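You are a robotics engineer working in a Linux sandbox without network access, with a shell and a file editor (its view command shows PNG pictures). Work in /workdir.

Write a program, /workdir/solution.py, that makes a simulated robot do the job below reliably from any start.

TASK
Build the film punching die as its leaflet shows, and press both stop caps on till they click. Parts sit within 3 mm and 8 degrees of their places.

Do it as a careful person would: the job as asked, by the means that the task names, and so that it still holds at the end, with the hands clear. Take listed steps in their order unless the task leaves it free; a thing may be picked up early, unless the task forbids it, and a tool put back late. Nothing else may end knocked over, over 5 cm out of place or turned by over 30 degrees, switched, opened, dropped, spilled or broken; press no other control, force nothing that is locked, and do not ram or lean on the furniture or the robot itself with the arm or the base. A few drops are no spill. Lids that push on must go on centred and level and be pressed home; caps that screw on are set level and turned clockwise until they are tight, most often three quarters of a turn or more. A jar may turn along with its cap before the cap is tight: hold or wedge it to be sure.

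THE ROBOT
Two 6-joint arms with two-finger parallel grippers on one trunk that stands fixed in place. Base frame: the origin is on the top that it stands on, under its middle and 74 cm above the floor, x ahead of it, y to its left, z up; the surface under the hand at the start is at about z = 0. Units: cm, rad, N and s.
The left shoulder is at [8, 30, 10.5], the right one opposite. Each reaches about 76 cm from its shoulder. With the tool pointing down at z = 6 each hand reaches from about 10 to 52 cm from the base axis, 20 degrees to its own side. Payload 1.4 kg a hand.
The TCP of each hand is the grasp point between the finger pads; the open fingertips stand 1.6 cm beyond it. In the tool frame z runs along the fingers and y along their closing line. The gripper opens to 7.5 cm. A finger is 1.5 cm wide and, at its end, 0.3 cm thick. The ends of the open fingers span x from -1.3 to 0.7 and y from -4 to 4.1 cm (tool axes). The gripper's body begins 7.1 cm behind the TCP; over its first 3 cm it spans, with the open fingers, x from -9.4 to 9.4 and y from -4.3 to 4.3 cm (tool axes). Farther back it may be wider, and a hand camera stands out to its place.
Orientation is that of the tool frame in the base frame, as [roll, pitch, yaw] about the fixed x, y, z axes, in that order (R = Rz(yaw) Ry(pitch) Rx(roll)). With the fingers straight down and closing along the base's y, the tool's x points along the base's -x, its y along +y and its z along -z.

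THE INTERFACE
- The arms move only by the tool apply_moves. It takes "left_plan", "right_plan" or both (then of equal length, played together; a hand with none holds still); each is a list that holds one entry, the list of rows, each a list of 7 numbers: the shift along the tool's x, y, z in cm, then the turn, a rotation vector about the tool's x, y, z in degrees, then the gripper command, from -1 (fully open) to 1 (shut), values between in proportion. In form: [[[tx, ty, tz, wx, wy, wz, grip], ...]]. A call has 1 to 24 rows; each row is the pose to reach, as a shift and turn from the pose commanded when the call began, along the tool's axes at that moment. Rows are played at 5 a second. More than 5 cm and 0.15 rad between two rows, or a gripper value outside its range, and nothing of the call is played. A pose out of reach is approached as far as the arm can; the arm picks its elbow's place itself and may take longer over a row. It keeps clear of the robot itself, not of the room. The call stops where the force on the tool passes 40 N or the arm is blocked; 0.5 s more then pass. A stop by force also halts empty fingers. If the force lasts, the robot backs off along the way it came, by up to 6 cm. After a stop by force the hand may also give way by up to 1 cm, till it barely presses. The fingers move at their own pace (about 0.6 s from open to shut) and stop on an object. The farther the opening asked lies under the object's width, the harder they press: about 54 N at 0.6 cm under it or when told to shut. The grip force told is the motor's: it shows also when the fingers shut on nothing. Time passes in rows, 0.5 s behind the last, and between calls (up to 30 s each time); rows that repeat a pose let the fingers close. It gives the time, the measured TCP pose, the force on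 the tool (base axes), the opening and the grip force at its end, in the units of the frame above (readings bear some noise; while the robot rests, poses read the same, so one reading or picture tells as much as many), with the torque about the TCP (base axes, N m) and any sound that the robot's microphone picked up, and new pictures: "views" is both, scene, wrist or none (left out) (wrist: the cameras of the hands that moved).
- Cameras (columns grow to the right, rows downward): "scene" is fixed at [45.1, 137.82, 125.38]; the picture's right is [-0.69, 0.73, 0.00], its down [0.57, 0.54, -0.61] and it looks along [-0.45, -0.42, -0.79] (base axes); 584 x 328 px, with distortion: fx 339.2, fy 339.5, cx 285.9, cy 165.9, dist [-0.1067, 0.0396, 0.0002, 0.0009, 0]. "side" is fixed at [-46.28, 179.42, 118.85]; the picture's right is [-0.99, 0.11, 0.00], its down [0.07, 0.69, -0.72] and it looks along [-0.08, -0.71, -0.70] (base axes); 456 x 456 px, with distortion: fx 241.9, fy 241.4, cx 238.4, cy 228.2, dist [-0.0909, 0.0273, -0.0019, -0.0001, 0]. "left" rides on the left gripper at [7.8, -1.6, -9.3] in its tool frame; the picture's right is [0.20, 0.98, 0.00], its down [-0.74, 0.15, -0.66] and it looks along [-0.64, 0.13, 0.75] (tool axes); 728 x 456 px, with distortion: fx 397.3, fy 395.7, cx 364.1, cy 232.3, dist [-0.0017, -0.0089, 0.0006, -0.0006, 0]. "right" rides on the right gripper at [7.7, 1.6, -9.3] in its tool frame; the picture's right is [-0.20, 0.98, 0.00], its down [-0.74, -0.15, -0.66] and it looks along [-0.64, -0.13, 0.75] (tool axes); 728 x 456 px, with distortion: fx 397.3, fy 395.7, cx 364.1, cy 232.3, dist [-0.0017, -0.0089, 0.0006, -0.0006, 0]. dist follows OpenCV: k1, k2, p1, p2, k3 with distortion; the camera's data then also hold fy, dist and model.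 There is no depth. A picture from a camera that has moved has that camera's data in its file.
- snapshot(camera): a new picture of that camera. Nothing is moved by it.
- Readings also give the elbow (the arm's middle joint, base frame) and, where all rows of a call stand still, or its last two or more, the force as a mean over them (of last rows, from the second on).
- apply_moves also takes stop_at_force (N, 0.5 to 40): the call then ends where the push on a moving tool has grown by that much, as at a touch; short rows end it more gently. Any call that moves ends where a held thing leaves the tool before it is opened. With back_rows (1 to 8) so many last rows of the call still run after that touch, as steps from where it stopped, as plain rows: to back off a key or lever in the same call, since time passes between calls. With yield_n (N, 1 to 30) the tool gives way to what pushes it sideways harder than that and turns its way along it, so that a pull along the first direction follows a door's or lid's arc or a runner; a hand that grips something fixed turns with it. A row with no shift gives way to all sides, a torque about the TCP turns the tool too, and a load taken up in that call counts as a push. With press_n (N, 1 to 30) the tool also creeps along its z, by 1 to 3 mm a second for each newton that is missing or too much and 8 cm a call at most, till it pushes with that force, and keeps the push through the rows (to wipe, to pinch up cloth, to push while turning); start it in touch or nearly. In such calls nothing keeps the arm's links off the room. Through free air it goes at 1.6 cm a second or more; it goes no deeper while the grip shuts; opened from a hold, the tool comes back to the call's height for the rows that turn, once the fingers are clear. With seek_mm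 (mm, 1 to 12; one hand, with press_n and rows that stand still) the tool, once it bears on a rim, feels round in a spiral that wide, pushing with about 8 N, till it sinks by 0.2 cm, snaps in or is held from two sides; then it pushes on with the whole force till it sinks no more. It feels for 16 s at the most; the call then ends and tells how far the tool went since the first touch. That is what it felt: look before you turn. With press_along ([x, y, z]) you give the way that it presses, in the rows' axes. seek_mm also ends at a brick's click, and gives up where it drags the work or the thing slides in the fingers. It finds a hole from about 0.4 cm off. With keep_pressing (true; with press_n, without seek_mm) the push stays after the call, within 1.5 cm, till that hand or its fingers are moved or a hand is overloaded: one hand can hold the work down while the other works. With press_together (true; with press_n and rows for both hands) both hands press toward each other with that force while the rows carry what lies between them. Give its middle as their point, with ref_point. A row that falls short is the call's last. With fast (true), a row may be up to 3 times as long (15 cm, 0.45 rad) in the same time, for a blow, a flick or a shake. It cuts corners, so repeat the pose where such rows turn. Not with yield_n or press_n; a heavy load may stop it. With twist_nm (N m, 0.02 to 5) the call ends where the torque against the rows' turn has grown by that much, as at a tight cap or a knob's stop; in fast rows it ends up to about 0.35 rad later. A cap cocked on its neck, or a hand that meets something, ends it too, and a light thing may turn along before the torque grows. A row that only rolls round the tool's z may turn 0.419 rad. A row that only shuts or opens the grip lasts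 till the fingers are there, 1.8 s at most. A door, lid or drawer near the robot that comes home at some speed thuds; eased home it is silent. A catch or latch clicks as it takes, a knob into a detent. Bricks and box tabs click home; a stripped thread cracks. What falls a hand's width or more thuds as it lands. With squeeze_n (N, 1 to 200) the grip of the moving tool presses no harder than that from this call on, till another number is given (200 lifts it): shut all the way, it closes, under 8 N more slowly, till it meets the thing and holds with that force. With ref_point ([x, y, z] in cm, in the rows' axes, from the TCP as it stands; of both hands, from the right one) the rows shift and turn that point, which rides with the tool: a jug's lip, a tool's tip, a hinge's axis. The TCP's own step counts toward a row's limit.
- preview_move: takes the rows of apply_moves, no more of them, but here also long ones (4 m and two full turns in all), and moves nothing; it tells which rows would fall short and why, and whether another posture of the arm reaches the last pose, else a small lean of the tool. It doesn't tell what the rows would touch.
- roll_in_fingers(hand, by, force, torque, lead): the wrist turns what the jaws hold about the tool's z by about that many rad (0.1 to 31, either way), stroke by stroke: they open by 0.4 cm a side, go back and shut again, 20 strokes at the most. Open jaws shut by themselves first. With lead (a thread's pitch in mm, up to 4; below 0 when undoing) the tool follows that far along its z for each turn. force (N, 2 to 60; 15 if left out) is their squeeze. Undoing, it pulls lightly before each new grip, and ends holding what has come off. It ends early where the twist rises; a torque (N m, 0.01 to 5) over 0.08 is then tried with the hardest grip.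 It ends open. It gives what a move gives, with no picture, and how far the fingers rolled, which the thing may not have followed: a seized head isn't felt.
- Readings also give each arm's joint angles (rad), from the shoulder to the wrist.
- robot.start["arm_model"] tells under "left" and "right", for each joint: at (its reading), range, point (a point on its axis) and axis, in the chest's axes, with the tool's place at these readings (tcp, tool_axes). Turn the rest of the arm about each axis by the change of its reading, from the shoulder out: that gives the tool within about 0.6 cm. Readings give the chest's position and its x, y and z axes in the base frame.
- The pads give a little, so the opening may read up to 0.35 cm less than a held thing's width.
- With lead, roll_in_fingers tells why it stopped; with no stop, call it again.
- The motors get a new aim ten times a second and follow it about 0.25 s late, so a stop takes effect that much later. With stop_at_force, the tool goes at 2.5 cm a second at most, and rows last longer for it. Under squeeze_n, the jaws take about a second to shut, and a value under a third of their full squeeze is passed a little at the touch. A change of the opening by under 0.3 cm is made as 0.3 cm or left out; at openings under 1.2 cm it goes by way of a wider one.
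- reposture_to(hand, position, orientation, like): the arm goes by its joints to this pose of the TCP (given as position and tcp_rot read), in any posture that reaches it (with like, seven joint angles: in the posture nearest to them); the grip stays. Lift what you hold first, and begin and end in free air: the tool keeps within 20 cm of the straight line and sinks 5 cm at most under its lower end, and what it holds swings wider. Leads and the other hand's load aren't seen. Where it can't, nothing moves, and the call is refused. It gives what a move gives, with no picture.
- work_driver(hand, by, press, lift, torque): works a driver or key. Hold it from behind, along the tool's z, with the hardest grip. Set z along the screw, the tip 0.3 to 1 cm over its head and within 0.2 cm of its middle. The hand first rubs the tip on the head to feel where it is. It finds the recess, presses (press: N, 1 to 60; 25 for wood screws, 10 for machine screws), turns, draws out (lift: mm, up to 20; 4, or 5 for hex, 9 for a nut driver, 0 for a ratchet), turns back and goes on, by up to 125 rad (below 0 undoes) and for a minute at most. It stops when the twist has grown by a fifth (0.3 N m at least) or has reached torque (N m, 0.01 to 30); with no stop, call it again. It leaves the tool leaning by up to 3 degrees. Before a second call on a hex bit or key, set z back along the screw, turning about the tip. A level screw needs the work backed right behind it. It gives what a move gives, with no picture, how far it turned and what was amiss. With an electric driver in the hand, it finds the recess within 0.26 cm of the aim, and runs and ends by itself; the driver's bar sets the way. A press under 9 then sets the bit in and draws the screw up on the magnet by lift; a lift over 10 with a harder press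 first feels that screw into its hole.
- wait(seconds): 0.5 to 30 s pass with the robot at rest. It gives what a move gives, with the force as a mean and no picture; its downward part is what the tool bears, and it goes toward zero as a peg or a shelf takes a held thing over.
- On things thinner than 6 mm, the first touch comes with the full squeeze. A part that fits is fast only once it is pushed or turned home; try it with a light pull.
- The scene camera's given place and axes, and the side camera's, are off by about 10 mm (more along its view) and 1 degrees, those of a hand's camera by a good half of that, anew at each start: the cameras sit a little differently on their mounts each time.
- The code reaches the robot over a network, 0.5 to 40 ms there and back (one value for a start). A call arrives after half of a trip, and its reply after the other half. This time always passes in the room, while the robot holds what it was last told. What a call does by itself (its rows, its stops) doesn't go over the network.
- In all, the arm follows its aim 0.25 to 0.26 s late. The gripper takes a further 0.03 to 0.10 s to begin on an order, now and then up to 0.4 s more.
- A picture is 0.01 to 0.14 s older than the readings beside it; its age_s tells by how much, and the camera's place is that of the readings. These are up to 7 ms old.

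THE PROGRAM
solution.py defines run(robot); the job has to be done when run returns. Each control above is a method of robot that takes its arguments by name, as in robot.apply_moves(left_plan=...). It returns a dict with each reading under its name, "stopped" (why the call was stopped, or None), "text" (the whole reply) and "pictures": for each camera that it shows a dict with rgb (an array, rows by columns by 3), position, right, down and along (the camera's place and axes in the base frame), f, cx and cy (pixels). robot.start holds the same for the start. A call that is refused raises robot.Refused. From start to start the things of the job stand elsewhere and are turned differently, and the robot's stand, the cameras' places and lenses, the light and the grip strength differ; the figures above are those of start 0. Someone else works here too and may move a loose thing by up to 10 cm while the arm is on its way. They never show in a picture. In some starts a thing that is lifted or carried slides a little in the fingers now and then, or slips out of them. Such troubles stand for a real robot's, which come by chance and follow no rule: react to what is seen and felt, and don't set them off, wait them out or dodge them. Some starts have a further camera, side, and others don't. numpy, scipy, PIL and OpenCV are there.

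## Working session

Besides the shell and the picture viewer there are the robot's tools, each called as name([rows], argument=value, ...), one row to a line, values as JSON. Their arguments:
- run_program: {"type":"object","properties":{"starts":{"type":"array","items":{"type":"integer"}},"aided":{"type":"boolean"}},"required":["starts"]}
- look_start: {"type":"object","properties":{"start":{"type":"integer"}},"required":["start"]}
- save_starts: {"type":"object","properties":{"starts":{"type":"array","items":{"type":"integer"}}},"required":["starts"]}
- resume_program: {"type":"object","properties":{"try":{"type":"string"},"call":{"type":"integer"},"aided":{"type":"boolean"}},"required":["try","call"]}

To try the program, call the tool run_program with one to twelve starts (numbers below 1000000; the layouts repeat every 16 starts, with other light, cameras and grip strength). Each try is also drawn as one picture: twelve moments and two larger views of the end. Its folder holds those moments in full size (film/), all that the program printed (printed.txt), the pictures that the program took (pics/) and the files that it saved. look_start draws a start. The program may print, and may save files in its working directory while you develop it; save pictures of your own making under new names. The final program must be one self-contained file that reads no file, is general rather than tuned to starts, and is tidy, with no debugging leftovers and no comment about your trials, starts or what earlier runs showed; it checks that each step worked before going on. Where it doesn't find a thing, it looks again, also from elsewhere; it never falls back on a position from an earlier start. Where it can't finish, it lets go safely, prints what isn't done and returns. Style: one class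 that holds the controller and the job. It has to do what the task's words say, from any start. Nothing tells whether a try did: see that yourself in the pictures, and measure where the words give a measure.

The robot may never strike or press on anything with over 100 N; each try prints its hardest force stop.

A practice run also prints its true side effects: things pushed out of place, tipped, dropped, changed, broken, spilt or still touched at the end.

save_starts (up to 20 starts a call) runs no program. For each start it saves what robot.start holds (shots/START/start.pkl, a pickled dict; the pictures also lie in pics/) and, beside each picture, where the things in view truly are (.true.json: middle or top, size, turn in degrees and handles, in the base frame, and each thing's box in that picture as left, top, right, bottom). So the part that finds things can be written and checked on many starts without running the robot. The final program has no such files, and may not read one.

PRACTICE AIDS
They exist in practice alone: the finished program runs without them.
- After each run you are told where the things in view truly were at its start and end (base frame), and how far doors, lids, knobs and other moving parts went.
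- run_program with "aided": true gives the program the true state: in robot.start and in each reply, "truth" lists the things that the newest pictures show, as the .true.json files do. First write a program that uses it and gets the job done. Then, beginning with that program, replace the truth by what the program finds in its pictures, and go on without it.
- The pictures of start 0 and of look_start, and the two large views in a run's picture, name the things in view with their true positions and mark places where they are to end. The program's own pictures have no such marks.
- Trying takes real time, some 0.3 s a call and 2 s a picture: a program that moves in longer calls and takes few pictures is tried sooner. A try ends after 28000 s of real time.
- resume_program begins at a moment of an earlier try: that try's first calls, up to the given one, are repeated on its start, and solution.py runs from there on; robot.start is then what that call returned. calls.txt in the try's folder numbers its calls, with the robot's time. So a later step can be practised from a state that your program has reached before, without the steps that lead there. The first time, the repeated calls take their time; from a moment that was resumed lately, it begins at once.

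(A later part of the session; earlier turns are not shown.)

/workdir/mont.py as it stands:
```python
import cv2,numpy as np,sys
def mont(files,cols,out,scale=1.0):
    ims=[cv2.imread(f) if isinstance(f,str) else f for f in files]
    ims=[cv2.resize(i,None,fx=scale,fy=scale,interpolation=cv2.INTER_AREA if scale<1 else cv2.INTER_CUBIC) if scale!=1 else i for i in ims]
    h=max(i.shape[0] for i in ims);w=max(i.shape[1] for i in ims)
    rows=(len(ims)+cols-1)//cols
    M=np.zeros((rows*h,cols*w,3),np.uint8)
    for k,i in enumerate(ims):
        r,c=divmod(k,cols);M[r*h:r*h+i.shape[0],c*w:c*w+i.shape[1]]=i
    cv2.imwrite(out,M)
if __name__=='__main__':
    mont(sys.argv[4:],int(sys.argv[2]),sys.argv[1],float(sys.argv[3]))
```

run_program(starts=[324,325,326,327,328,329,330,331,332,333,334,335])

```text
start 324: the program ran to its end; ended at 910 s after 666 calls; force stops 0; side effects: none; picture: runs/052_start324/film.png
truly, at the start (base frame, cm): black die plate middle [37.5, 20.1, 0.5], turned -155.0 degrees; brass guide plate middle [10.2, 5.5, 0.4], turned 75.0 degrees; red top plate middle [38.0, -0.1, 0.6], turned -87.0 degrees; window punch middle [44.0, -20.5, 1.7], turned 136.0 degrees; yellow die spring middle [45.6, 12.1, 1.9], turned 103.0 degrees; black stop cap middle [39.8, -14.5, 0.9], turned -137.0 degrees; cracked screen middle [25.5, -39.5, 1.6], turned -87.0 degrees; red plug middle [34.0, 46.3, 0.6], turned 180.0 degrees; punching die leaflet middle [58.3, 6.6, 13.3], turned -90.0 degrees; black front bezel middle [28.0, -59.0, 3.8], turned -90.0 degrees; new screen middle [28.0, -59.0, 2.6], turned -90.0 degrees; panel back case middle [28.0, -59.0, 2.9], turned -90.0 degrees; display leaflet middle [58.9, -59.0,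 13.3], turned -90.0 degrees; wiring chart middle [63.9, 65.2, 13.3], turned -90.0 degrees
truly, at the end (base frame, cm): black die plate middle [27.5, 0.5, 2.7], turned -90.0 degrees; brass guide plate middle [27.5, 0.5, 3.6], turned -90.0 degrees; red top plate middle [27.5, 0.5, 6.6], turned -90.0 degrees; window punch middle [26.7, -1.5, 4.2], turned -90.0 degrees; black stop cap middle [27.5, -7.3, 8.2], turned -145.0 degrees; cracked screen middle [25.5, -39.5, 1.6], turned -87.0 degrees; black front bezel middle [28.0, -59.0, 3.8], turned -90.0 degrees; new screen middle [28.0, -59.0, 2.6], turned -90.0 degrees; panel back case middle [28.0, -59.0, 2.9], turned -90.0 degrees; punching die leaflet middle [58.3, 6.6, 13.3], turned -90.0 degrees
The die is built and both caps have clicked.

start 325: the program ran to its end; ended at 784 s after 616 calls; force stops 0; side effects: none; picture: runs/052_start325/film.png
truly, at the start (base frame, cm): black die plate middle [26.0, 60.5, 0.5], turned 130.0 degrees; brass guide plate middle [13.0, 45.6, 0.4], turned -73.0 degrees; red top plate middle [38.7, 54.0, 0.6], turned -91.0 degrees; window punch middle [39.0, 26.0, 1.7], turned 60.0 degrees; square punch middle [20.6, 36.9, 1.7], turned -57.0 degrees; yellow die spring middle [49.0, 12.4, 1.9], turned 126.0 degrees; yellow die spring middle [16.0, 11.8, 1.9], turned -131.0 degrees; black stop cap middle [39.5, 40.1, 0.9], turned 122.0 degrees; black stop cap middle [14.8, 28.2, 0.9], turned -94.0 degrees; scrap tray middle [31.5, -39.0, 1.1], turned -90.0 degrees; black front bezel middle [28.0, -19.0, 3.8], turned -90.0 degrees; clear cover window middle [28.0, -19.0, 3.2], turned -90.0 degrees; new screen middle [28.0, -19.0, 2.6], turned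 -90.0 degrees; panel back case middle [28.0, -19.0, 2.9], turned -90.0 degrees; silver thumb nut middle [28.0, -13.4, 4.9], turned -90.0 degrees; display leaflet middle [58.9, -19.0, 13.3], turned -90.0 degrees
truly, at the end (base frame, cm): black die plate middle [27.5, 40.5, 2.7], turned -90.0 degrees; brass guide plate middle [27.5, 40.5, 3.6], turned -90.0 degrees; red top plate middle [27.5, 40.5, 6.6], turned -90.0 degrees; window punch middle [26.8, 38.5, 4.2], turned 90.0 degrees; square punch middle [27.3, 41.8, 4.2], turned 90.0 degrees; yellow die spring middle [27.5, 32.6, 4.1], turned 126.0 degrees; yellow die spring middle [27.5, 48.3, 4.1], turned 19.0 degrees; black stop cap middle [27.5, 48.3, 8.2], turned 167.0 degrees; black stop cap middle [27.5, 32.7, 8.2], turned -4.0 degrees; black front bezel middle [28.0, -19.0, 3.8], turned -90.0 degrees; clear cover window middle [28.0, -19.0, 3.2], turned -90.0 degrees; new screen middle [28.0, -19.0, 2.6], turned -90.0 degrees; panel back case middle [28.0, -19.0, 2.9], turned -90.0 degrees; scrap tray middle [31.5, -39.0, 1.1], turned -90.0 degrees; silver thumb nut middle [28.0, -13.4, 4.9], turned -90.0 degrees; display leaflet middle [58.9, -19.0, 13.3], turned -90.0 degrees
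The die is built and both caps have clicked.

start 326: the program ran to its end; ended at 837 s after 592 calls; force stops 0; side effects: none; picture: runs/052_start326/film.png
truly, at the start (base frame, cm): black die plate middle [38.8, 36.4, 0.5], turned 89.0 degrees; brass guide plate middle [21.8, 41.4, 0.4], turned 65.0 degrees; red top plate middle [41.8, 12.4, 0.6], turned -75.0 degrees; window punch middle [10.3, 1.1, 1.7], turned 43.0 degrees; square punch middle [52.6, -1.3, 1.7], turned -123.0 degrees; yellow die spring middle [33.7, 9.8, 1.9], turned 46.0 degrees; yellow die spring middle [5.9, 13.2, 1.9], turned 15.0 degrees; black stop cap middle [38.0, 25.1, 0.9], turned 64.0 degrees; black stop cap middle [47.1, -7.3, 0.9], turned -12.0 degrees; silver thumb nut middle [28.0, -33.4, 4.9], turned -90.0 degrees; black front bezel middle [28.0, -39.0, 3.8], turned -90.0 degrees; clear cover window middle [28.0, -39.0, 3.2], turned -90.0 degrees; new screen middle [28.0, -39.0, 2.6], turned -90.0 degrees; panel back case middle [28.0, -39.0, 2.9], turned -90.0 degrees; silver thumb nut middle [28.0, -44.6, 4.9], turned -90.0 degrees; cracked screen middle [25.5, -19.5, 1.6], turned -87.0 degrees
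truly, at the end (base frame, cm): black die plate middle [27.5, 20.5, 2.7], turned -90.0 degrees; brass guide plate middle [27.5, 20.5, 3.6], turned -90.0 degrees; red top plate middle [27.5, 20.5, 6.6], turned -90.0 degrees; window punch middle [26.8, 18.5, 4.2], turned 90.0 degrees; square punch middle [27.3, 21.8, 4.2], turned -90.0 degrees; yellow die spring middle [27.5, 28.3, 4.1], turned 141.0 degrees; yellow die spring middle [27.4, 12.7, 4.1], turned -16.0 degrees; black stop cap middle [27.5, 28.3, 8.2], turned 3.0 degrees; black stop cap middle [27.5, 12.7, 8.2], turned -116.0 degrees; silver thumb nut middle [28.0, -33.4, 4.9], turned -90.0 degrees; black front bezel middle [28.0, -39.0, 3.8], turned -90.0 degrees; clear cover window middle [28.0, -39.0, 3.2], turned -90.0 degrees; new screen middle [28.0, -39.0, 2.6], turned -90.0 degrees; silver thumb nut middle [28.0, -44.6, 4.9], turned -90.0 degrees; panel back case middle [28.0, -39.0, 2.9], turned -90.0 degrees; cracked screen middle [25.5, -19.5, 1.6], turned -87.0 degrees
The die is built and both caps have clicked.

start 327: the program ran to its end; ended at 915 s after 636 calls; force stops 0; side effects: none; picture: runs/052_start327/film.png
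truly, at the start (base frame, cm): black die plate middle [32.2, 23.4, 0.5], turned 108.0 degrees; brass guide plate middle [17.6, 21.3, 0.4], turned 164.0 degrees; red top plate middle [42.7, 3.4, 0.6], turned -80.0 degrees; window punch middle [40.2, -17.8, 1.7], turned -163.0 degrees; pilot punch middle [47.0, -12.9, 1.7], turned 24.0 degrees; yellow die spring middle [14.1, -1.9, 1.9], turned 38.0 degrees; yellow die spring middle [20.6, -11.8, 1.9], turned 4.0 degrees; black stop cap middle [51.0, -22.3, 0.9], turned 17.0 degrees; cracked screen middle [25.5, -39.5, 1.6], turned -87.0 degrees; red plug middle [34.0, 46.3, 0.6], turned 180.0 degrees; blue plug middle [29.9, 44.3, 0.6], turned -180.0 degrees; silver thumb nut middle [28.0, -53.4, 4.9], turned -90.0 degrees; punching die leaflet middle [61.3, 9.6, 13.3], turned -88.0 degrees; black front bezel middle [28.0, -59.0, 3.8], turned -90.0 degrees; new screen middle [28.0, -59.0, 2.6], turned -90.0 degrees; panel back case middle [28.0, -59.0, 2.9], turned -90.0 degrees
truly, at the end (base frame, cm): black die plate middle [27.5, 0.5, 2.7], turned -90.0 degrees; brass guide plate middle [27.5, 0.5, 3.6], turned -90.0 degrees; red top plate middle [27.5, 0.5, 6.6], turned -90.0 degrees; window punch middle [26.8, -1.5, 4.2], turned -90.0 degrees; yellow die spring middle [27.5, -7.3, 4.1], turned -24.0 degrees; yellow die spring middle [27.5, 8.4, 4.1], turned 94.0 degrees; black stop cap middle [27.5, -7.3, 8.2], turned 47.0 degrees; cracked screen middle [25.5, -39.5, 1.6], turned -87.0 degrees; silver thumb nut middle [28.0, -53.4, 4.9], turned -90.0 degrees; black front bezel middle [28.0, -59.0, 3.8], turned -90.0 degrees; clear cover window middle [28.0, -59.0, 3.2], turned -90.0 degrees; new screen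 middle [28.0, -59.0, 2.6], turned -90.0 degrees; panel back case middle [28.0, -59.0, 2.9], turned -90.0 degrees; silver thumb nut middle [28.0, -64.6, 4.9], turned -90.0 degrees; punching die leaflet middle [61.3, 9.6, 13.3], turned -88.0 degrees
Trying again: the spring is not where it was seen.
The die is built and both caps have clicked.

start 328: the program ran to its end; ended at 943 s after 647 calls; force stops 0; side effects: none; picture: runs/052_start328/film.png
truly, at the start (base frame, cm): black die plate middle [32.4, 19.5, 0.5], turned 71.0 degrees; brass guide plate middle [13.5, 3.7, 0.4], turned 109.0 degrees; red top plate middle [43.7, 4.1, 0.6], turned -86.0 degrees; window punch middle [43.2, -33.8, 1.7], turned 30.0 degrees; yellow die spring middle [38.7, -20.5, 1.9], turned -87.0 degrees; black stop cap middle [42.5, -23.3, 0.9], turned 6.0 degrees; cracked screen middle [25.5, -39.5, 1.6], turned -87.0 degrees; red plug middle [34.0, 46.3, 0.6], turned 180.0 degrees; black front bezel middle [28.0, -59.0, 3.8], turned -90.0 degrees; new screen middle [28.0, -59.0, 2.6], turned -90.0 degrees; panel back case middle [28.0, -59.0, 2.9], turned -90.0 degrees; display leaflet middle [58.9, -59.0, 13.3], turned -90.0 degrees; punching die leaflet middle [59.6, -0.5, 13.3], turned -93.0 degrees; wiring chart middle [63.9, 65.2, 13.3], turned -90.0 degrees
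truly, at the end (base frame, cm): black die plate middle [27.5, 0.4, 2.7], turned -90.0 degrees; brass guide plate middle [27.5, 0.5, 3.6], turned -90.0 degrees; red top plate middle [27.5, 0.5, 6.6], turned -90.0 degrees; window punch middle [26.8, -1.5, 4.2], turned 90.0 degrees; black stop cap middle [27.5, 8.3, 8.2], turned -5.0 degrees; cracked screen middle [25.5, -39.5, 1.6], turned -87.0 degrees; green plug middle [17.6, 44.8, 0.6], turned 180.0 degrees; silver thumb nut middle [28.0, -53.4, 4.9], turned -90.0 degrees; black front bezel middle [28.0, -59.0, 3.8], turned -90.0 degrees; clear cover window middle [28.0, -59.0, 3.2], turned -90.0 degrees; new screen middle [28.0, -59.0, 2.6], turned -90.0 degrees; panel back case middle [28.0, -59.0, 2.9], turned -90.0 degrees
Trying again: the die plate is not where it was seen.
The die is built and both caps have clicked.

start 329: the program ran to its end; ended at 928 s after 645 calls; force stops 0; side effects: none; picture: runs/052_start329/film.png
truly, at the start (base frame, cm): black die plate middle [34.0, 23.4, 0.5], turned -74.0 degrees; brass guide plate middle [18.0, 19.4, 0.4], turned 128.0 degrees; red top plate middle [41.8, 2.8, 0.6], turned -72.0 degrees; window punch middle [38.5, -12.8, 1.7], turned -53.0 degrees; yellow die spring middle [15.6, 5.8, 1.9], turned -165.0 degrees; yellow die spring middle [17.5, -18.1, 1.9], turned 105.0 degrees; black stop cap middle [37.1, -20.7, 0.9], turned -35.0 degrees; cracked screen middle [25.5, -39.5, 1.6], turned -87.0 degrees; red plug middle [34.0, 46.3, 0.6], turned 180.0 degrees; silver thumb nut middle [28.0, -53.4, 4.9], turned -90.0 degrees; punching die leaflet middle [59.2, -3.8, 13.3], turned -91.0 degrees; black front bezel middle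 [28.0, -59.0, 3.8], turned -90.0 degrees; clear cover window middle [28.0, -59.0, 3.2], turned -90.0 degrees; new screen middle [28.0, -59.0, 2.6], turned -90.0 degrees; panel back case middle [28.0, -59.0, 2.9], turned -90.0 degrees; display leaflet middle [58.9, -59.0, 13.3], turned -90.0 degrees
truly, at the end (base frame, cm): black die plate middle [27.5, 0.4, 2.7], turned -90.0 degrees; brass guide plate middle [27.5, 0.4, 3.6], turned -90.0 degrees; red top plate middle [27.5, 0.5, 6.6], turned 90.0 degrees; window punch middle [26.8, -1.5, 4.2], turned 90.0 degrees; yellow die spring middle [27.5, 8.4, 4.1], turned -122.0 degrees; yellow die spring middle [27.4, -7.3, 4.1], turned 43.0 degrees; black stop cap middle [27.5, 8.3, 8.2], turned -176.0 degrees; black stop cap middle [27.5, -7.3, 8.2], turned -22.0 degrees; cracked screen middle [25.5, -39.5, 1.6], turned -87.0 degrees; silver thumb nut middle [28.0, -53.4, 4.9], turned -90.0 degrees; black front bezel middle [28.0, -59.0, 3.8], turned -90.0 degrees; clear cover window middle [28.0, -59.0, 3.2], turned -90.0 degrees; new screen middle [28.0, -59.0, 2.6], turned -90.0 degrees; panel back case middle [28.0, -59.0, 2.9], turned -90.0 degrees; silver thumb nut middle [28.0, -64.6, 4.9], turned -90.0 degrees; punching die leaflet middle [59.2, -3.8, 13.3], turned -91.0 degrees
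The die is built and both caps have clicked.

start 330: the program ran to its end; ended at 873 s after 661 calls; force stops 0; side effects: none; picture: runs/052_start330/film.png
truly, at the start (base frame, cm): black die plate middle [36.0, 55.6, 0.5], turned -132.0 degrees; brass guide plate middle [9.2, 49.2, 0.4], turned 42.0 degrees; red top plate middle [40.2, 36.7, 0.6], turned 110.0 degrees; window punch middle [17.6, 16.2, 1.7], turned 128.0 degrees; square punch middle [51.1, 7.0, 1.7], turned -64.0 degrees; yellow die spring middle [41.1, 18.5, 1.9], turned 98.0 degrees; yellow die spring middle [9.3, 10.6, 1.9], turned -35.0 degrees; black stop cap middle [38.1, 23.7, 0.9], turned -128.0 degrees; black front bezel middle [28.0, -29.0, 3.8], turned -90.0 degrees; silver thumb nut middle [28.0, -34.6, 4.9], turned -90.0 degrees; silver thumb nut middle [28.0, -23.4, 4.9], turned -90.0 degrees; new screen middle [28.0, -29.0, 2.6], turned -90.0 degrees; panel back case middle [28.0, -29.0, 2.9], turned -90.0 degrees; display leaflet middle [58.9, -29.0, 13.3], turned -90.0 degrees; punching die leaflet middle [61.0, 32.5, 13.3], turned -92.0 degrees; scrap tray middle [31.5, -49.0, 1.1], turned -90.0 degrees
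truly, at the end (base frame, cm): black die plate middle [27.5, 30.5, 2.7], turned -90.0 degrees; brass guide plate middle [27.5, 30.5, 3.6], turned -90.0 degrees; red top plate middle [27.5, 30.5, 6.6], turned 90.0 degrees; black stop cap middle [27.5, 22.7, 8.2], turned 165.0 degrees; silver thumb nut middle [28.0, -34.6, 4.9], turned -90.0 degrees; silver thumb nut middle [28.0, -23.4, 4.9], turned -90.0 degrees; black front bezel middle [28.0, -29.0, 3.8], turned -90.0 degrees; new screen middle [28.0, -29.0, 2.6], turned -90.0 degrees; panel back case middle [28.0, -29.0, 2.9], turned -90.0 degrees; cracked screen middle [25.5, -9.5, 1.6], turned -87.0 degrees; scrap tray middle [31.5, -49.0, 1.1], turned -90.0 degrees; display leaflet middle [58.9, -29.0, 13.3], turned -90.0 degrees; punching die leaflet middle [61.0, 32.5, 13.3], turned -92.0 degrees
The die is built and both caps have clicked.

start 331: the program ran to its end; ended at 992 s after 726 calls; force stops 0; side effects: none; picture: runs/052_start331/film.png
truly, at the start (base frame, cm): black die plate middle [41.7, 30.2, 0.5], turned -116.0 degrees; brass guide plate middle [13.8, 7.7, 0.4], turned -4.0 degrees; red top plate middle [29.2, 39.7, 0.6], turned 93.0 degrees; window punch middle [33.1, 25.2, 1.7], turned -44.0 degrees; square punch middle [8.5, 0.8, 1.7], turned 80.0 degrees; yellow die spring middle [15.8, 18.4, 1.9], turned 55.0 degrees; yellow die spring middle [18.8, -2.4, 1.9], turned -11.0 degrees; black stop cap middle [9.3, -10.9, 0.9], turned -86.0 degrees; black stop cap middle [45.2, 15.0, 0.9], turned 93.0 degrees; cracked screen middle [25.5, -29.5, 1.6], turned -87.0 degrees; black front bezel middle [28.0, -49.0, 3.8], turned -90.0 degrees; new screen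 middle [28.0, -49.0, 2.6], turned -90.0 degrees; panel back case middle [28.0, -49.0, 2.9], turned -90.0 degrees; display leaflet middle [58.9, -49.0, 13.3], turned -90.0 degrees; punching die leaflet middle [61.1, 10.7, 13.3], turned -88.0 degrees; scrap tray middle [31.5, -69.0, 1.1], turned -90.0 degrees
truly, at the end (base frame, cm): black die plate middle [27.5, 10.5, 2.7], turned -90.0 degrees; brass guide plate middle [27.4, 10.5, 3.6], turned -90.0 degrees; red top plate middle [27.5, 10.5, 6.6], turned 90.0 degrees; black stop cap middle [27.5, 2.7, 8.2], turned 3.0 degrees; black stop cap middle [27.5, 18.3, 8.2], turned 33.0 degrees; cracked screen middle [25.5, -29.5, 1.6], turned -87.0 degrees; silver thumb nut middle [28.0, -43.4, 4.9], turned -90.0 degrees; black front bezel middle [28.0, -49.0, 3.8], turned -90.0 degrees; clear cover window middle [28.0, -49.0, 3.2], turned -90.0 degrees; new screen middle [28.0, -49.0, 2.6], turned -90.0 degrees; panel back case middle [28.0, -49.0, 2.9], turned -90.0 degrees; silver thumb nut middle [28.0, -54.6, 4.9], turned -90.0 degrees; yellow plug middle [21.7, 53.5, 0.6], turned 180.0 degrees; blue plug middle [29.9, 54.3, 0.6], turned -180.0 degrees; red plug middle [34.0, 56.3, 0.6], turned 180.0 degrees; display leaflet middle [58.9, -49.0, 13.3], turned -90.0 degrees
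Trying again: the spring slipped out of the fingers.
The die is built and both caps have clicked.

start 332: the program ran to its end; ended at 802 s after 562 calls; force stops 0; side effects: none; picture: runs/052_start332/film.png
truly, at the start (base frame, cm): black die plate middle [9.7, 47.1, 0.5], turned 48.0 degrees; brass guide plate middle [26.7, 53.2, 0.4], turned 174.0 degrees; red top plate middle [36.3, 21.0, 0.6], turned -90.0 degrees; window punch middle [52.6, 5.1, 1.7], turned 48.0 degrees; yellow die spring middle [45.6, 11.6, 1.9], turned -87.0 degrees; yellow die spring middle [8.5, 10.3, 1.9], turned 99.0 degrees; black stop cap middle [36.9, 43.6, 0.9], turned -56.0 degrees; black stop cap middle [36.0, 33.3, 0.9], turned 103.0 degrees; black front bezel middle [28.0, -29.0, 3.8], turned -90.0 degrees; silver thumb nut middle [28.0, -34.6, 4.9], turned -90.0 degrees; new screen middle [28.0, -29.0, 2.6], turned -90.0 degrees; panel back case middle [28.0, -29.0, 2.9], turned -90.0 degrees; display leaflet middle [58.9, -29.0, 13.3], turned -90.0 degrees; punching die leaflet middle [60.4, 40.1, 13.3], turned -92.0 degrees; scrap tray middle [31.5, -49.0, 1.1], turned -90.0 degrees; cracked screen middle [25.5, -9.5, 1.6], turned -87.0 degrees
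truly, at the end (base frame, cm): black die plate middle [27.5, 30.5, 2.7], turned -90.0 degrees; brass guide plate middle [27.5, 30.5, 3.6], turned -90.0 degrees; red top plate middle [27.5, 30.5, 6.6], turned 90.0 degrees; window punch middle [26.8, 28.6, 4.2], turned 90.0 degrees; black stop cap middle [27.5, 22.7, 8.2], turned 34.0 degrees; black stop cap middle [27.5, 38.3, 8.2], turned 162.0 degrees; silver thumb nut middle [28.0, -34.6, 4.9], turned -90.0 degrees; black front bezel middle [28.0, -29.0, 3.8], turned -90.0 degrees; new screen middle [28.0, -29.0, 2.6], turned -90.0 degrees; panel back case middle [28.0, -29.0, 2.9], turned -90.0 degrees; scrap tray middle [31.5, -49.0, 1.1], turned -90.0 degrees; cracked screen middle [25.5, -9.5, 1.6], turned -87.0 degrees; display leaflet middle [58.9, -29.0, 13.3], turned -90.0 degrees; punching die leaflet middle [60.4, 40.1, 13.3], turned -92.0 degrees
The die is built and both caps have clicked.

start 333: the program ran to its end; ended at 866 s after 586 calls; force stops 0; side effects: none; picture: runs/052_start333/film.png
truly, at the start (base frame, cm): black die plate middle [40.8, 20.7, 0.5], turned 128.0 degrees; brass guide plate middle [20.4, 31.9, 0.4], turned 172.0 degrees; red top plate middle [41.4, -11.6, 0.6], turned 97.0 degrees; yellow die spring middle [44.9, 2.4, 1.9], turned 91.0 degrees; yellow die spring middle [36.6, 6.3, 1.9], turned -160.0 degrees; cracked screen middle [25.5, -29.5, 1.6], turned -87.0 degrees; silver thumb nut middle [28.0, -43.4, 4.9], turned -90.0 degrees; black front bezel middle [28.0, -49.0, 3.8], turned -90.0 degrees; new screen middle [28.0, -49.0, 2.6], turned -90.0 degrees; panel back case middle [28.0, -49.0, 2.9], turned -90.0 degrees; display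 leaflet middle [58.9, -49.0, 13.3], turned -90.0 degrees; punching die leaflet middle [58.8, 9.5, 13.3], turned -87.0 degrees; blue plug middle [29.9, 54.3, 0.6], turned -180.0 degrees; scrap tray middle [31.5, -69.0, 1.1], turned -90.0 degrees
truly, at the end (base frame, cm): black die plate middle [27.5, 10.4, 2.7], turned -90.0 degrees; brass guide plate middle [27.5, 10.5, 3.6], turned -90.0 degrees; red top plate middle [27.5, 10.5, 6.6], turned 90.0 degrees; black stop cap middle [27.5, 18.3, 8.2], turned -84.0 degrees; black stop cap middle [27.5, 2.7, 8.2], turned 22.0 degrees; cracked screen middle [25.5, -29.5, 1.6], turned -87.0 degrees; silver thumb nut middle [28.0, -43.4, 4.9], turned -90.0 degrees; black front bezel middle [28.0, -49.0, 3.8], turned -90.0 degrees; clear cover window middle [28.0, -49.0, 3.2], turned -90.0 degrees; new screen middle [28.0, -49.0, 2.6], turned -90.0 degrees; panel back case middle [28.0, -49.0, 2.9], turned -90.0 degrees; yellow plug middle [21.7, 53.5, 0.6], turned 180.0 degrees; blue plug middle [29.9, 54.3, 0.6], turned -180.0 degrees; black plug middle [25.8, 55.5, 0.6], turned 180.0 degrees; red plug middle [34.0, 56.3, 0.6], turned 180.0 degrees; display leaflet middle [58.9, -49.0, 13.3], turned -90.0 degrees
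The die is built and both caps have clicked.

start 334: the program ran to its end; ended at 991 s after 600 calls; force stops 1, the hardest at 41 N; side effects: none; picture: runs/052_start334/film.png
truly, at the start (base frame, cm): black die plate middle [40.1, 15.8, 0.5], turned 85.0 degrees; brass guide plate middle [12.3, 11.3, 0.4], turned 82.0 degrees; red top plate middle [23.7, 23.4, 0.6], turned 83.0 degrees; window punch middle [43.3, -8.5, 1.7], turned -115.0 degrees; yellow die spring middle [13.1, 0.9, 1.9], turned -25.0 degrees; yellow die spring middle [19.5, -11.2, 1.9], turned 160.0 degrees; black stop cap middle [44.0, -17.2, 0.9], turned 133.0 degrees; cracked screen middle [25.5, -39.5, 1.6], turned -87.0 degrees; blue plug middle [29.9, 44.3, 0.6], turned -180.0 degrees; red plug middle [34.0, 46.3, 0.6], turned 180.0 degrees; black plug middle [25.8, 45.5, 0.6], turned 180.0 degrees; yellow plug middle [21.7, 43.5, 0.6], turned 180.0 degrees; silver thumb nut middle [28.0, -53.4, 4.9], turned -90.0 degrees; black front bezel middle [28.0, -59.0, 3.8], turned -90.0 degrees; new screen middle [28.0, -59.0, 2.6], turned -90.0 degrees; panel back case middle [28.0, -59.0, 2.9], turned -90.0 degrees
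truly, at the end (base frame, cm): black die plate middle [27.5, 0.5, 2.7], turned -90.0 degrees; brass guide plate middle [27.5, 0.6, 3.6], turned -90.0 degrees; red top plate middle [23.7, 23.4, 0.6], turned 83.0 degrees; window punch middle [43.3, -8.5, 1.7], turned -115.0 degrees; yellow die spring middle [13.1, 0.9, 1.9], turned -25.0 degrees; yellow die spring middle [19.5, -11.2, 1.9], turned 160.0 degrees; black stop cap middle [44.0, -17.2, 0.9], turned 133.0 degrees; cracked screen middle [25.5, -39.5, 1.6], turned -87.0 degrees; blue plug middle [29.9, 44.3, 0.6], turned -180.0 degrees; yellow plug middle [21.7, 43.5, 0.6], turned 180.0 degrees; black plug middle [25.8, 45.5, 0.6], turned 180.0 degrees; red plug middle [34.0, 46.3, 0.6], turned 180.0 degrees; green plug middle [17.6, 44.8, 0.6], turned 180.0 degrees; silver thumb nut middle [28.1, -53.5, 4.9], turned -90.0 degrees; black front bezel middle [28.1, -59.1, 3.8], turned -90.0 degrees; clear cover window middle [28.1, -59.1, 3.2], turned -90.0 degrees
Trying again: the guide plate is not where it was seen.
Trying again: the square punch is not on its seat.
Trying again: the hand does not get to its place.
Trying again: the hand does not get to its place.
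Trying again: the hand does not get to its place.
Trying again: the hand does not get to its place.
The square punch is nowhere to be seen.
Not done: square punch, window punch, spring, spring, top plate, cap, cap

start 335: the program ran to its end; ended at 924 s after 676 calls; force stops 0; side effects: none; picture: runs/052_start335/film.png
truly, at the start (base frame, cm): black die plate middle [8.8, 14.6, 0.5], turned -2.0 degrees; brass guide plate middle [28.1, 31.2, 0.4], turned -45.0 degrees; red top plate middle [39.0, 11.5, 0.6], turned -89.0 degrees; window punch middle [44.8, -9.9, 1.7], turned 39.0 degrees; square punch middle [39.6, -10.6, 1.7], turned 173.0 degrees; yellow die spring middle [45.0, 12.1, 1.9], turned 90.0 degrees; yellow die spring middle [13.9, 6.0, 1.9], turned 44.0 degrees; black stop cap middle [39.7, -4.7, 0.9], turned -168.0 degrees; black stop cap middle [45.2, 0.5, 0.9], turned -24.0 degrees; cracked screen middle [25.5, -29.5, 1.6], turned -87.0 degrees; silver thumb nut middle [28.0, -43.4, 4.9], turned -90.0 degrees; black front bezel middle [28.0, -49.0, 3.8], turned -90.0 degrees; clear cover window middle [28.0, -49.0, 3.2], turned -90.0 degrees; new screen middle [28.0, -49.0, 2.6], turned -90.0 degrees; panel back case middle [28.0, -49.0, 2.9], turned -90.0 degrees; display leaflet middle [58.9, -49.0, 13.3], turned -90.0 degrees
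truly, at the end (base frame, cm): black die plate middle [27.5, 10.4, 2.7], turned -90.0 degrees; brass guide plate middle [27.5, 10.4, 3.6], turned -90.0 degrees; red top plate middle [27.5, 10.5, 6.6], turned -90.0 degrees; window punch middle [26.8, 8.5, 4.2], turned -90.0 degrees; black stop cap middle [27.5, 2.7, 8.2], turned 58.0 degrees; black stop cap middle [27.5, 18.3, 8.2], turned -159.0 degrees; cracked screen middle [25.5, -29.5, 1.6], turned -87.0 degrees; silver thumb nut middle [28.0, -43.4, 4.9], turned -90.0 degrees; black front bezel middle [28.0, -49.0, 3.8], turned -90.0 degrees; clear cover window middle [28.0, -49.0, 3.2], turned -90.0 degrees; new screen middle [28.0, -49.0, 2.6], turned -90.0 degrees; panel back case middle [28.0, -49.0, 2.9], turned -90.0 degrees; silver thumb nut middle [28.0, -54.6, 4.9], turned -90.0 degrees; blue plug middle [29.9, 54.3, 0.6], turned -180.0 degrees; display leaflet middle [58.9, -49.0, 13.3], turned -90.0 degrees; punching die leaflet middle [59.0, 5.3, 13.3], turned -89.0 degrees
Trying again: the hand does not get to its place.
Trying again: the top plate is not where it was seen.
The die is built and both caps have clicked.
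```

```bash
cd /workdir; ls runs/052_start334; cat runs/052_start334/printed.txt | head -20; wc -l runs/052_start334/calls.txt; sed -n '255,330p' runs/052_start334/calls.txt | cut -c1-150; ls runs/052_start334/pics | grep png | tr '\n' ' '
```

```text
calls.txt
film
film.png
pics
printed.txt
solution.py
Trying again: the guide plate is not where it was seen.
Trying again: the square punch is not on its seat.
Trying again: the hand does not get to its place.
Trying again: the hand does not get to its place.
Trying again: the hand does not get to its place.
Trying again: the hand does not get to its place.
The square punch is nowhere to be seen.
Not done: square punch, window punch, spring, spring, top plate, cap, cap
600 runs/052_start334/calls.txt
255 406.4 s apply_moves
256 406.4 s snapshot
257 407.4 s apply_moves
258 408.3 s apply_moves
259 409.2 s apply_moves
260 409.2 s snapshot
261 412.9 s apply_moves
262 414.6 s apply_moves
263 414.6 s snapshot
264 416.5 s apply_moves
265 416.5 s snapshot
266 418.5 s apply_moves
267 420.3 s apply_moves
268 420.3 s snapshot
269 422.1 s apply_moves
270 424.8 s apply_moves
271 425.3 s preview_move
272 425.3 s preview_move
273 430.6 s apply_moves
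274 433.8 s apply_moves
275 434.7 s apply_moves
276 434.7 s snapshot
277 436.3 s apply_moves
278 436.3 s snapshot
279 438.3 s apply_moves
280 441.1 s apply_moves
281 443.0 s apply_moves
282 444.7 s apply_moves
283 445.6 s apply_moves
284 446.5 s apply_moves
285 447.5 s apply_moves
286 447.5 s snapshot
287 449.1 s apply_moves
288 451.8 s apply_moves
289 454.5 s apply_moves
290 459.9 s apply_moves
291 461.8 s apply_moves
292 462.7 s apply_moves
293 462.7 s snapshot
294 465.0 s apply_moves
295 466.0 s apply_moves
296 466.9 s apply_moves
297 466.9 s snapshot
298 467.9 s apply_moves
299 468.9 s apply_moves
300 469.8 s apply_moves
301 469.8 s snapshot
302 470.8 s apply_moves
303 471.8 s apply_moves
304 472.7 s apply_moves
305 472.7 s snapshot
306 476.4 s apply_moves
307 478.6 s apply_moves
308 478.6 s snapshot
309 481.0 s apply_moves
310 481.0 s snapshot
311 482.7 s apply_moves
312 484.6 s apply_moves
313 484.6 s snapshot
314 486.5 s apply_moves
315 489.0 s apply_moves
316 491.8 s apply_moves
317 491.9 s preview_move
318 491.9 s preview_move
319 494.4 s preview_move
320 494.4 s preview_move
321 494.4 s preview_move
322 494.4 s preview_move
323 498.6 s apply_moves
324 499.5 s apply_moves
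325 499.5 s snapshot
326 500.8 s apply_moves
327 500.8 s snapshot
328 502.7 s apply_moves
329 505.1 s apply_moves
330 506.5 s apply_moves
000_left.png 000_right.png 000_scene.png 000_side.png 005_left.png 007_left.png 009_left.png 013_left.png 016_left.png 018_left.png 021_right.png 023_right.png 025_right.png 029_right.png 032_right.png 034_right.png 041_right.png 044_right.png 049_right.png 058_right.png 063_right.png 067_right.png 072_right.png 076_right.png 080_right.png 082_right.png 086_right.png 097_left.png 105_left.png 114_right.png 116_right.png 121_right.png 128_right.png 131_right.png 135_right.png 139_right.png 142_right.png 146_right.png 156_left.png 159_left.png 161_left.png 173_left.png 177_left.png 181_left.png 185_left.png 187_left.png 190_left.png 200_left.png 206_left.png 208_left.png 210_left.png 215_right.png 237_left.png 239_left.png 243_left.png 255_left.png 272_left.png 275_left.png 279_left.png 288_left.png 292_left.png 296_left.png 299_left.png 301_left.png 305_left.png 313_left.png 315_left.png 324_left.png 331_left.png 336_left.png 340_left.png 344_left.png 347_left.png 349_left.png 352_left.png 365_right.png 367_right.png 375_right.png 382_right.png 399_left.png 401_left.png 414_left.png 422_left.png 426_left.png 430_left.png 434_left.png 437_left.png 442_left.png 445_left.png 452_left.png 456_left.png 459_left.png 464_right.png 467_right.png 471_right.png 476_left.png 478_left.png 480_left.png 483_left.png 485_left.png 487_left.png 489_right.png 491_right.png 493_right.png 496_right.png 499_right.png 501_right.png 504_left.png 506_left.png 508_left.png 511_left.png 513_left.png 515_left.png 520_right.png 522_right.png 524_right.png 527_right.png 529_right.png 531_right.png 537_left.png 542_left.png 544_left.png 546_left.png 549_left.png 551_left.png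 553_left.png 556_right.png 558_right.png 560_right.png 563_right.png 566_right.png 568_right.png 574_right.png 578_right.png 589_right.png 592_right.png 602_left.png 604_left.png 606_left.png 609_left.png 611_left.png 613_left.png 615_right.png 617_right.png 619_right.png 623_right.png 625_right.png 627_right.png 633_right.png 644_right.png 
```

View /workdir/runs/052_start334/film.png

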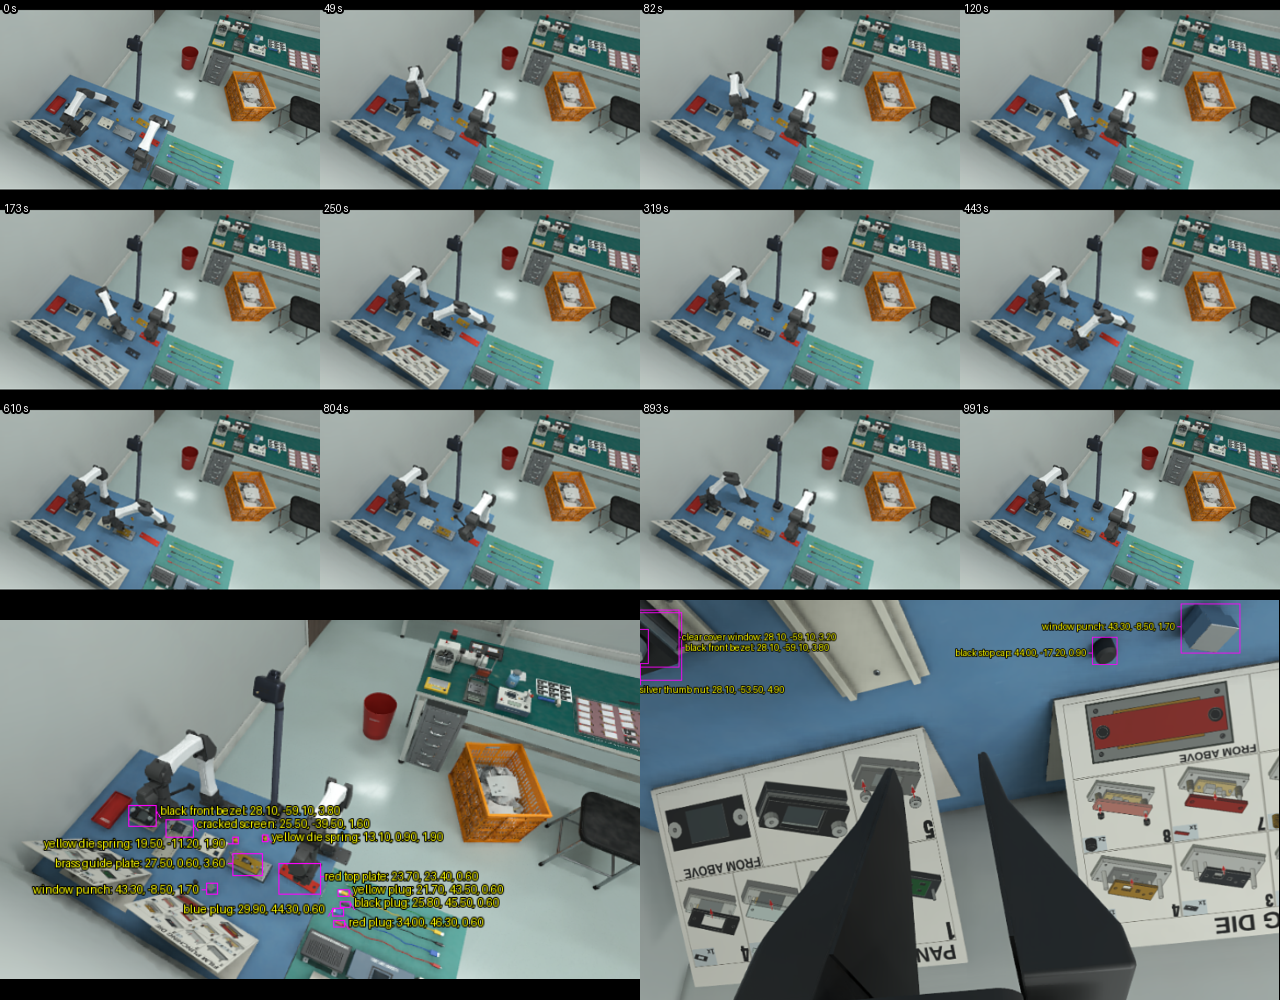

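```bash
cd /workdir && cat crop.py | head -20; python3 crop.py 052_start334 4 220 120 540 440 1 324 331 336 340 344 347 349 352 365 367 375 382
```

```text
import sys,cv2,glob
from mont import mont
# crop.py run cols x0 y0 x1 y1 scale n...
d=glob.glob('/workdir/runs/'+sys.argv[1]+'*')[0];cols=int(sys.argv[2]);x0,y0,x1,y1=[2*int(v) for v in sys.argv[3:7]];sc=float(sys.argv[7]);ims=[]
for n in sys.argv[8:]:
    im=cv2.imread(f'{d}/ov/{int(n):04d}.jpg')
    if im is None:
        g=glob.glob(f"{d}/pics/{int(n):03d}_*.png")
        if not g: continue
        im=cv2.resize(cv2.imread(g[0]),None,fx=2,fy=2,interpolation=2)
    im=im[y0:y1,x0:x1].copy();cv2.putText(im,n,(5,35),0,1.1,(0,255,255),2);ims.append(im)
mont(ims,cols,'/workdir/v/a.png',sc)[ WARN:0@0.011] global loadsave.cpp:275 findDecoder imread_('/workdir/runs/052_start334/ov/0324.jpg'): can't open/read file: check file path/integrity
[ WARN:0@0.030] global loadsave.cpp:275 findDecoder imread_('/workdir/runs/052_start334/ov/0331.jpg'): can't open/read file: check file path/integrity
[ WARN:0@0.046] global loadsave.cpp:275 findDecoder imread_('/workdir/runs/052_start334/ov/0336.jpg'): can't open/read file: check file path/integrity
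[ WARN:0@0.061] global loadsave.cpp:275 findDecoder imread_('/workdir/runs/052_start334/ov/0340.jpg'): can't open/read file: check file path/integrity
[ WARN:0@0.072] global loadsave.cpp:275 findDecoder imread_('/workdir/runs/052_start334/ov/0344.jpg'): can't open/read file: check file path/integrity
[ WARN:0@0.084] global loadsave.cpp:275 findDecoder imread_('/workdir/runs/052_start334/ov/0347.jpg'): can't open/read file: check file path/integrity
[ WARN:0@0.097] global loadsave.cpp:275 findDecoder imread_('/workdir/runs/052_start334/ov/0349.jpg'): can't open/read file: check file path/integrity
[ WARN:0@0.110] global loadsave.cpp:275 findDecoder imread_('/workdir/runs/052_start334/ov/0352.jpg'): can't open/read file: check file path/integrity
[ WARN:0@0.123] global loadsave.cpp:275 findDecoder imread_('/workdir/runs/052_start334/ov/0365.jpg'): can't open/read file: check file path/integrity
[ WARN:0@0.136] global loadsave.cpp:275 findDecoder imread_('/workdir/runs/052_start334/ov/0367.jpg'): can't open/read file: check file path/integrity
[ WARN:0@0.146] global loadsave.cpp:275 findDecoder imread_('/workdir/runs/052_start334/ov/0375.jpg'): can't open/read file: check file path/integrity
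[ WARN:0@0.158] global loadsave.cpp:275 findDecoder imread_('/workdir/runs/052_start334/ov/0382.jpg'): can't open/read file: check file path/integrity
```

View /workdir/v/a.png

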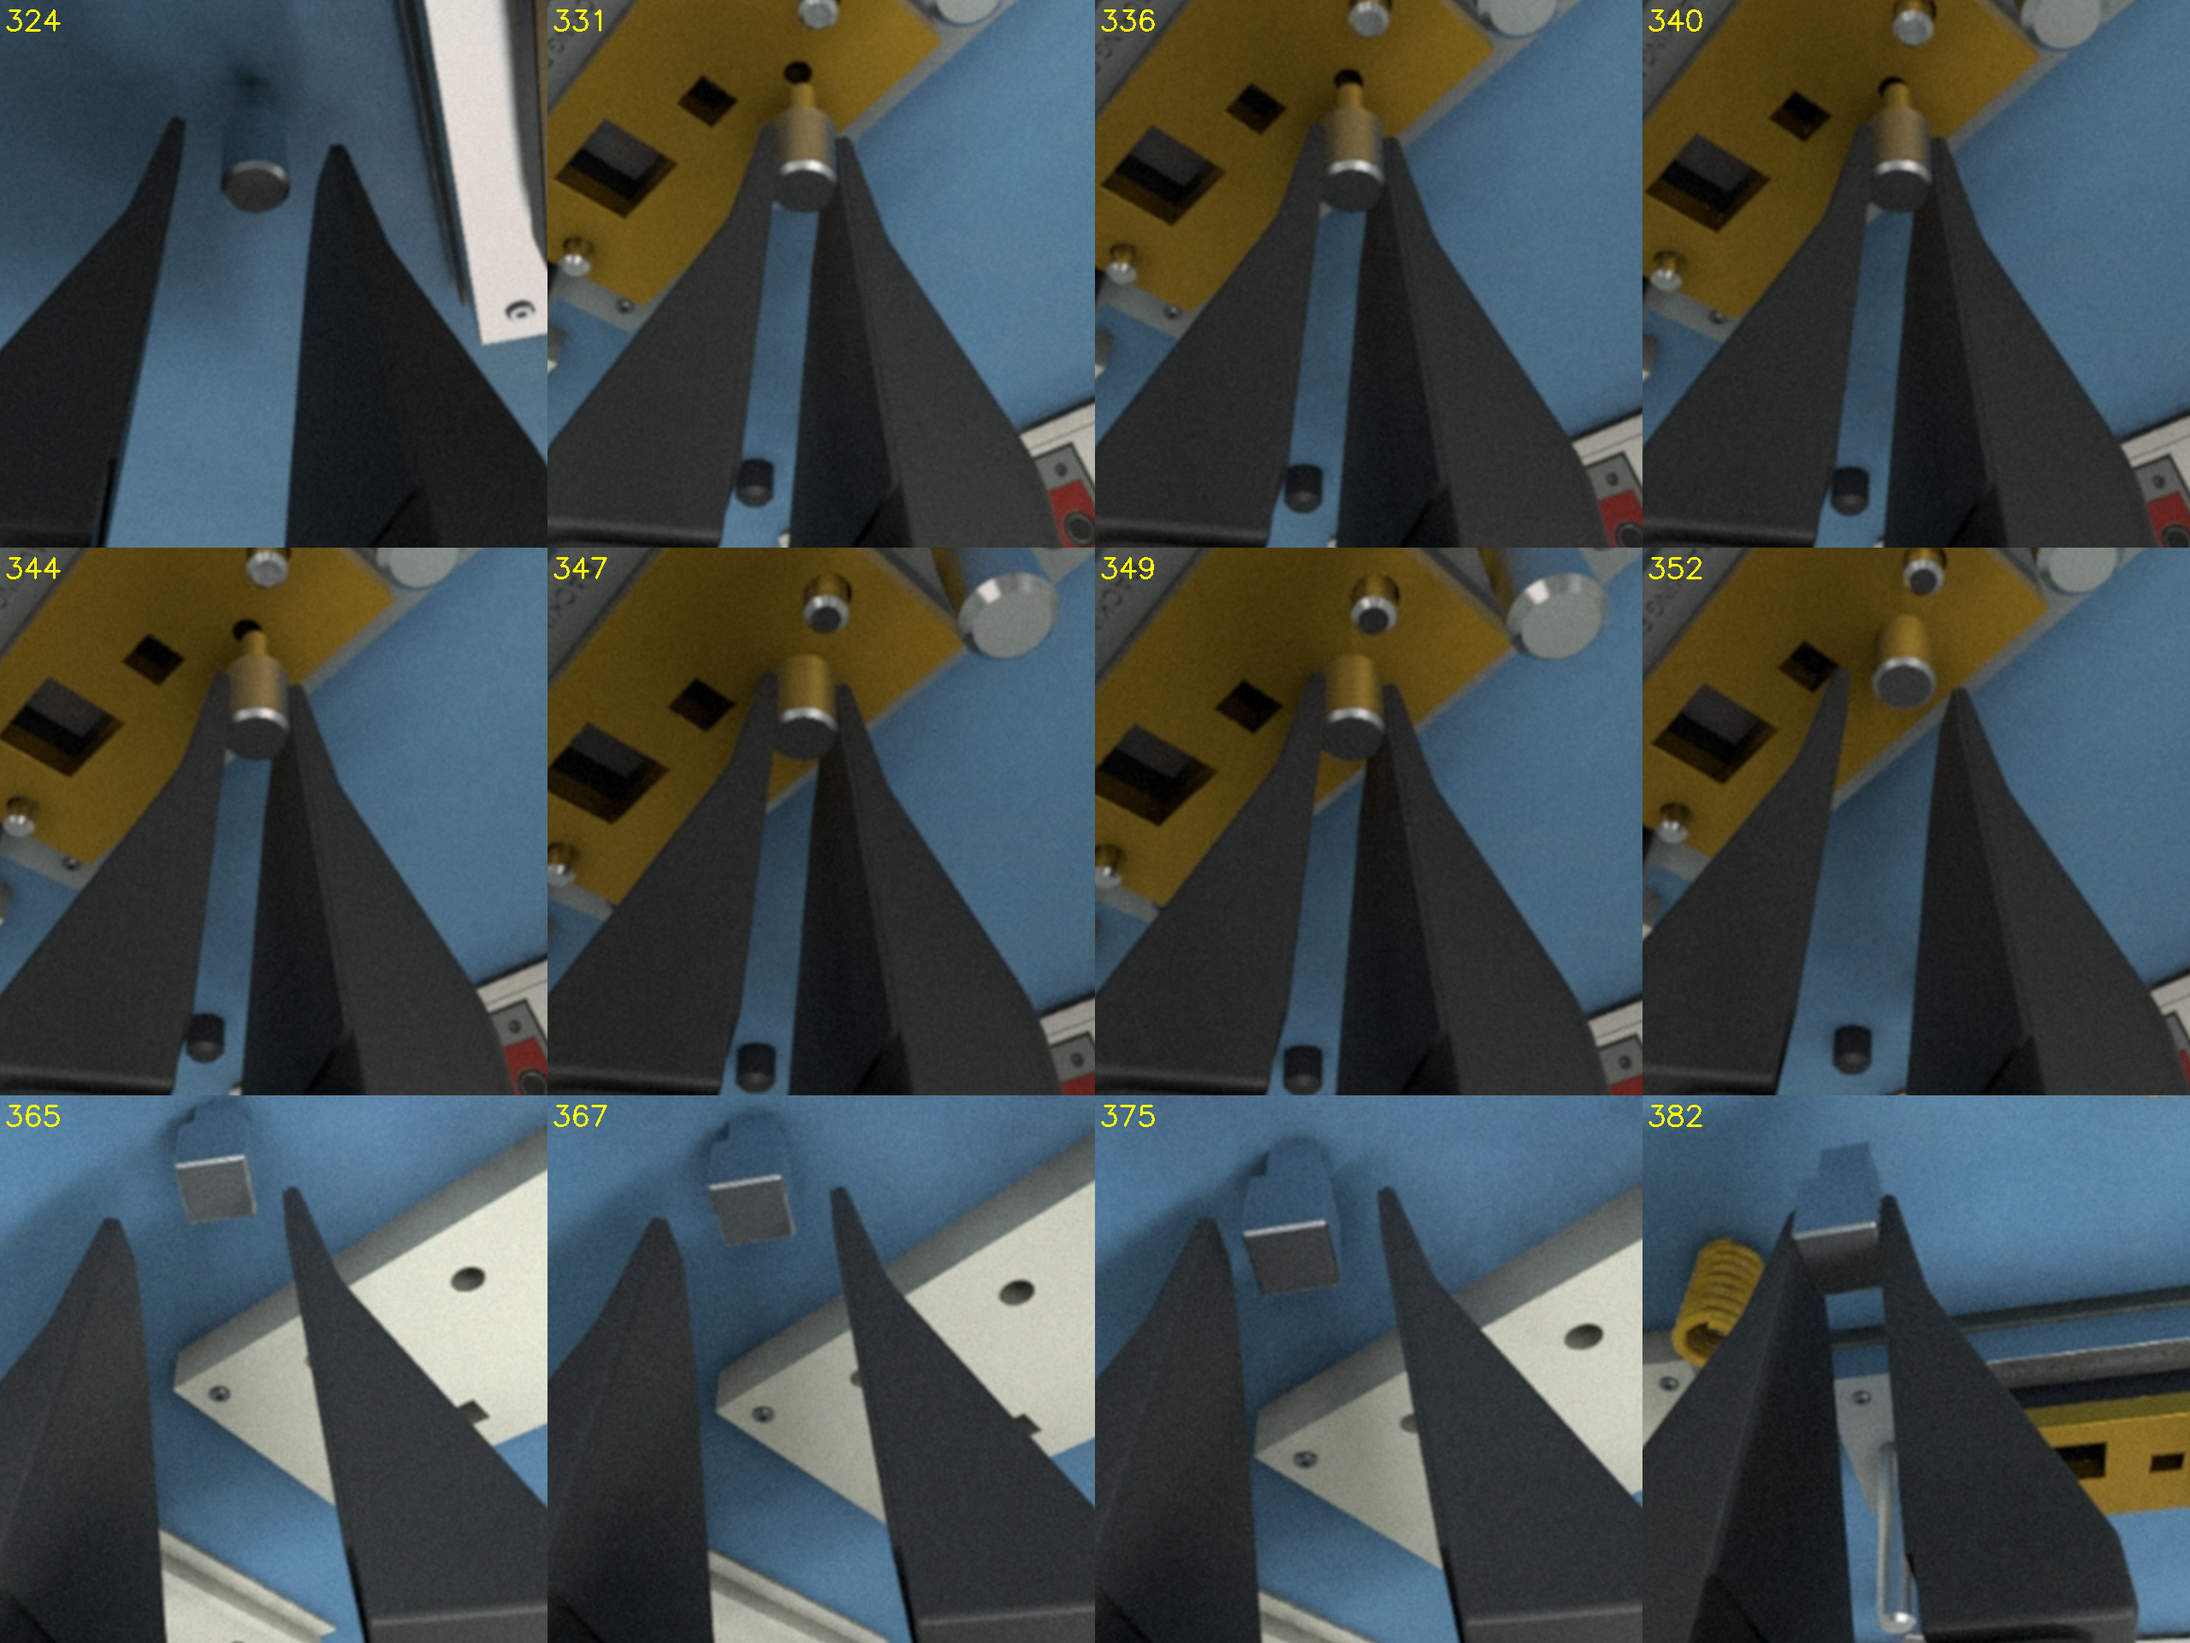

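```bash
cd /workdir && python3 crop.py 052_start334 4 220 120 540 440 0.6 414 422 426 430 434 437 442 445 452 456 459 464 2>/dev/null
```

```text
(no output)
```

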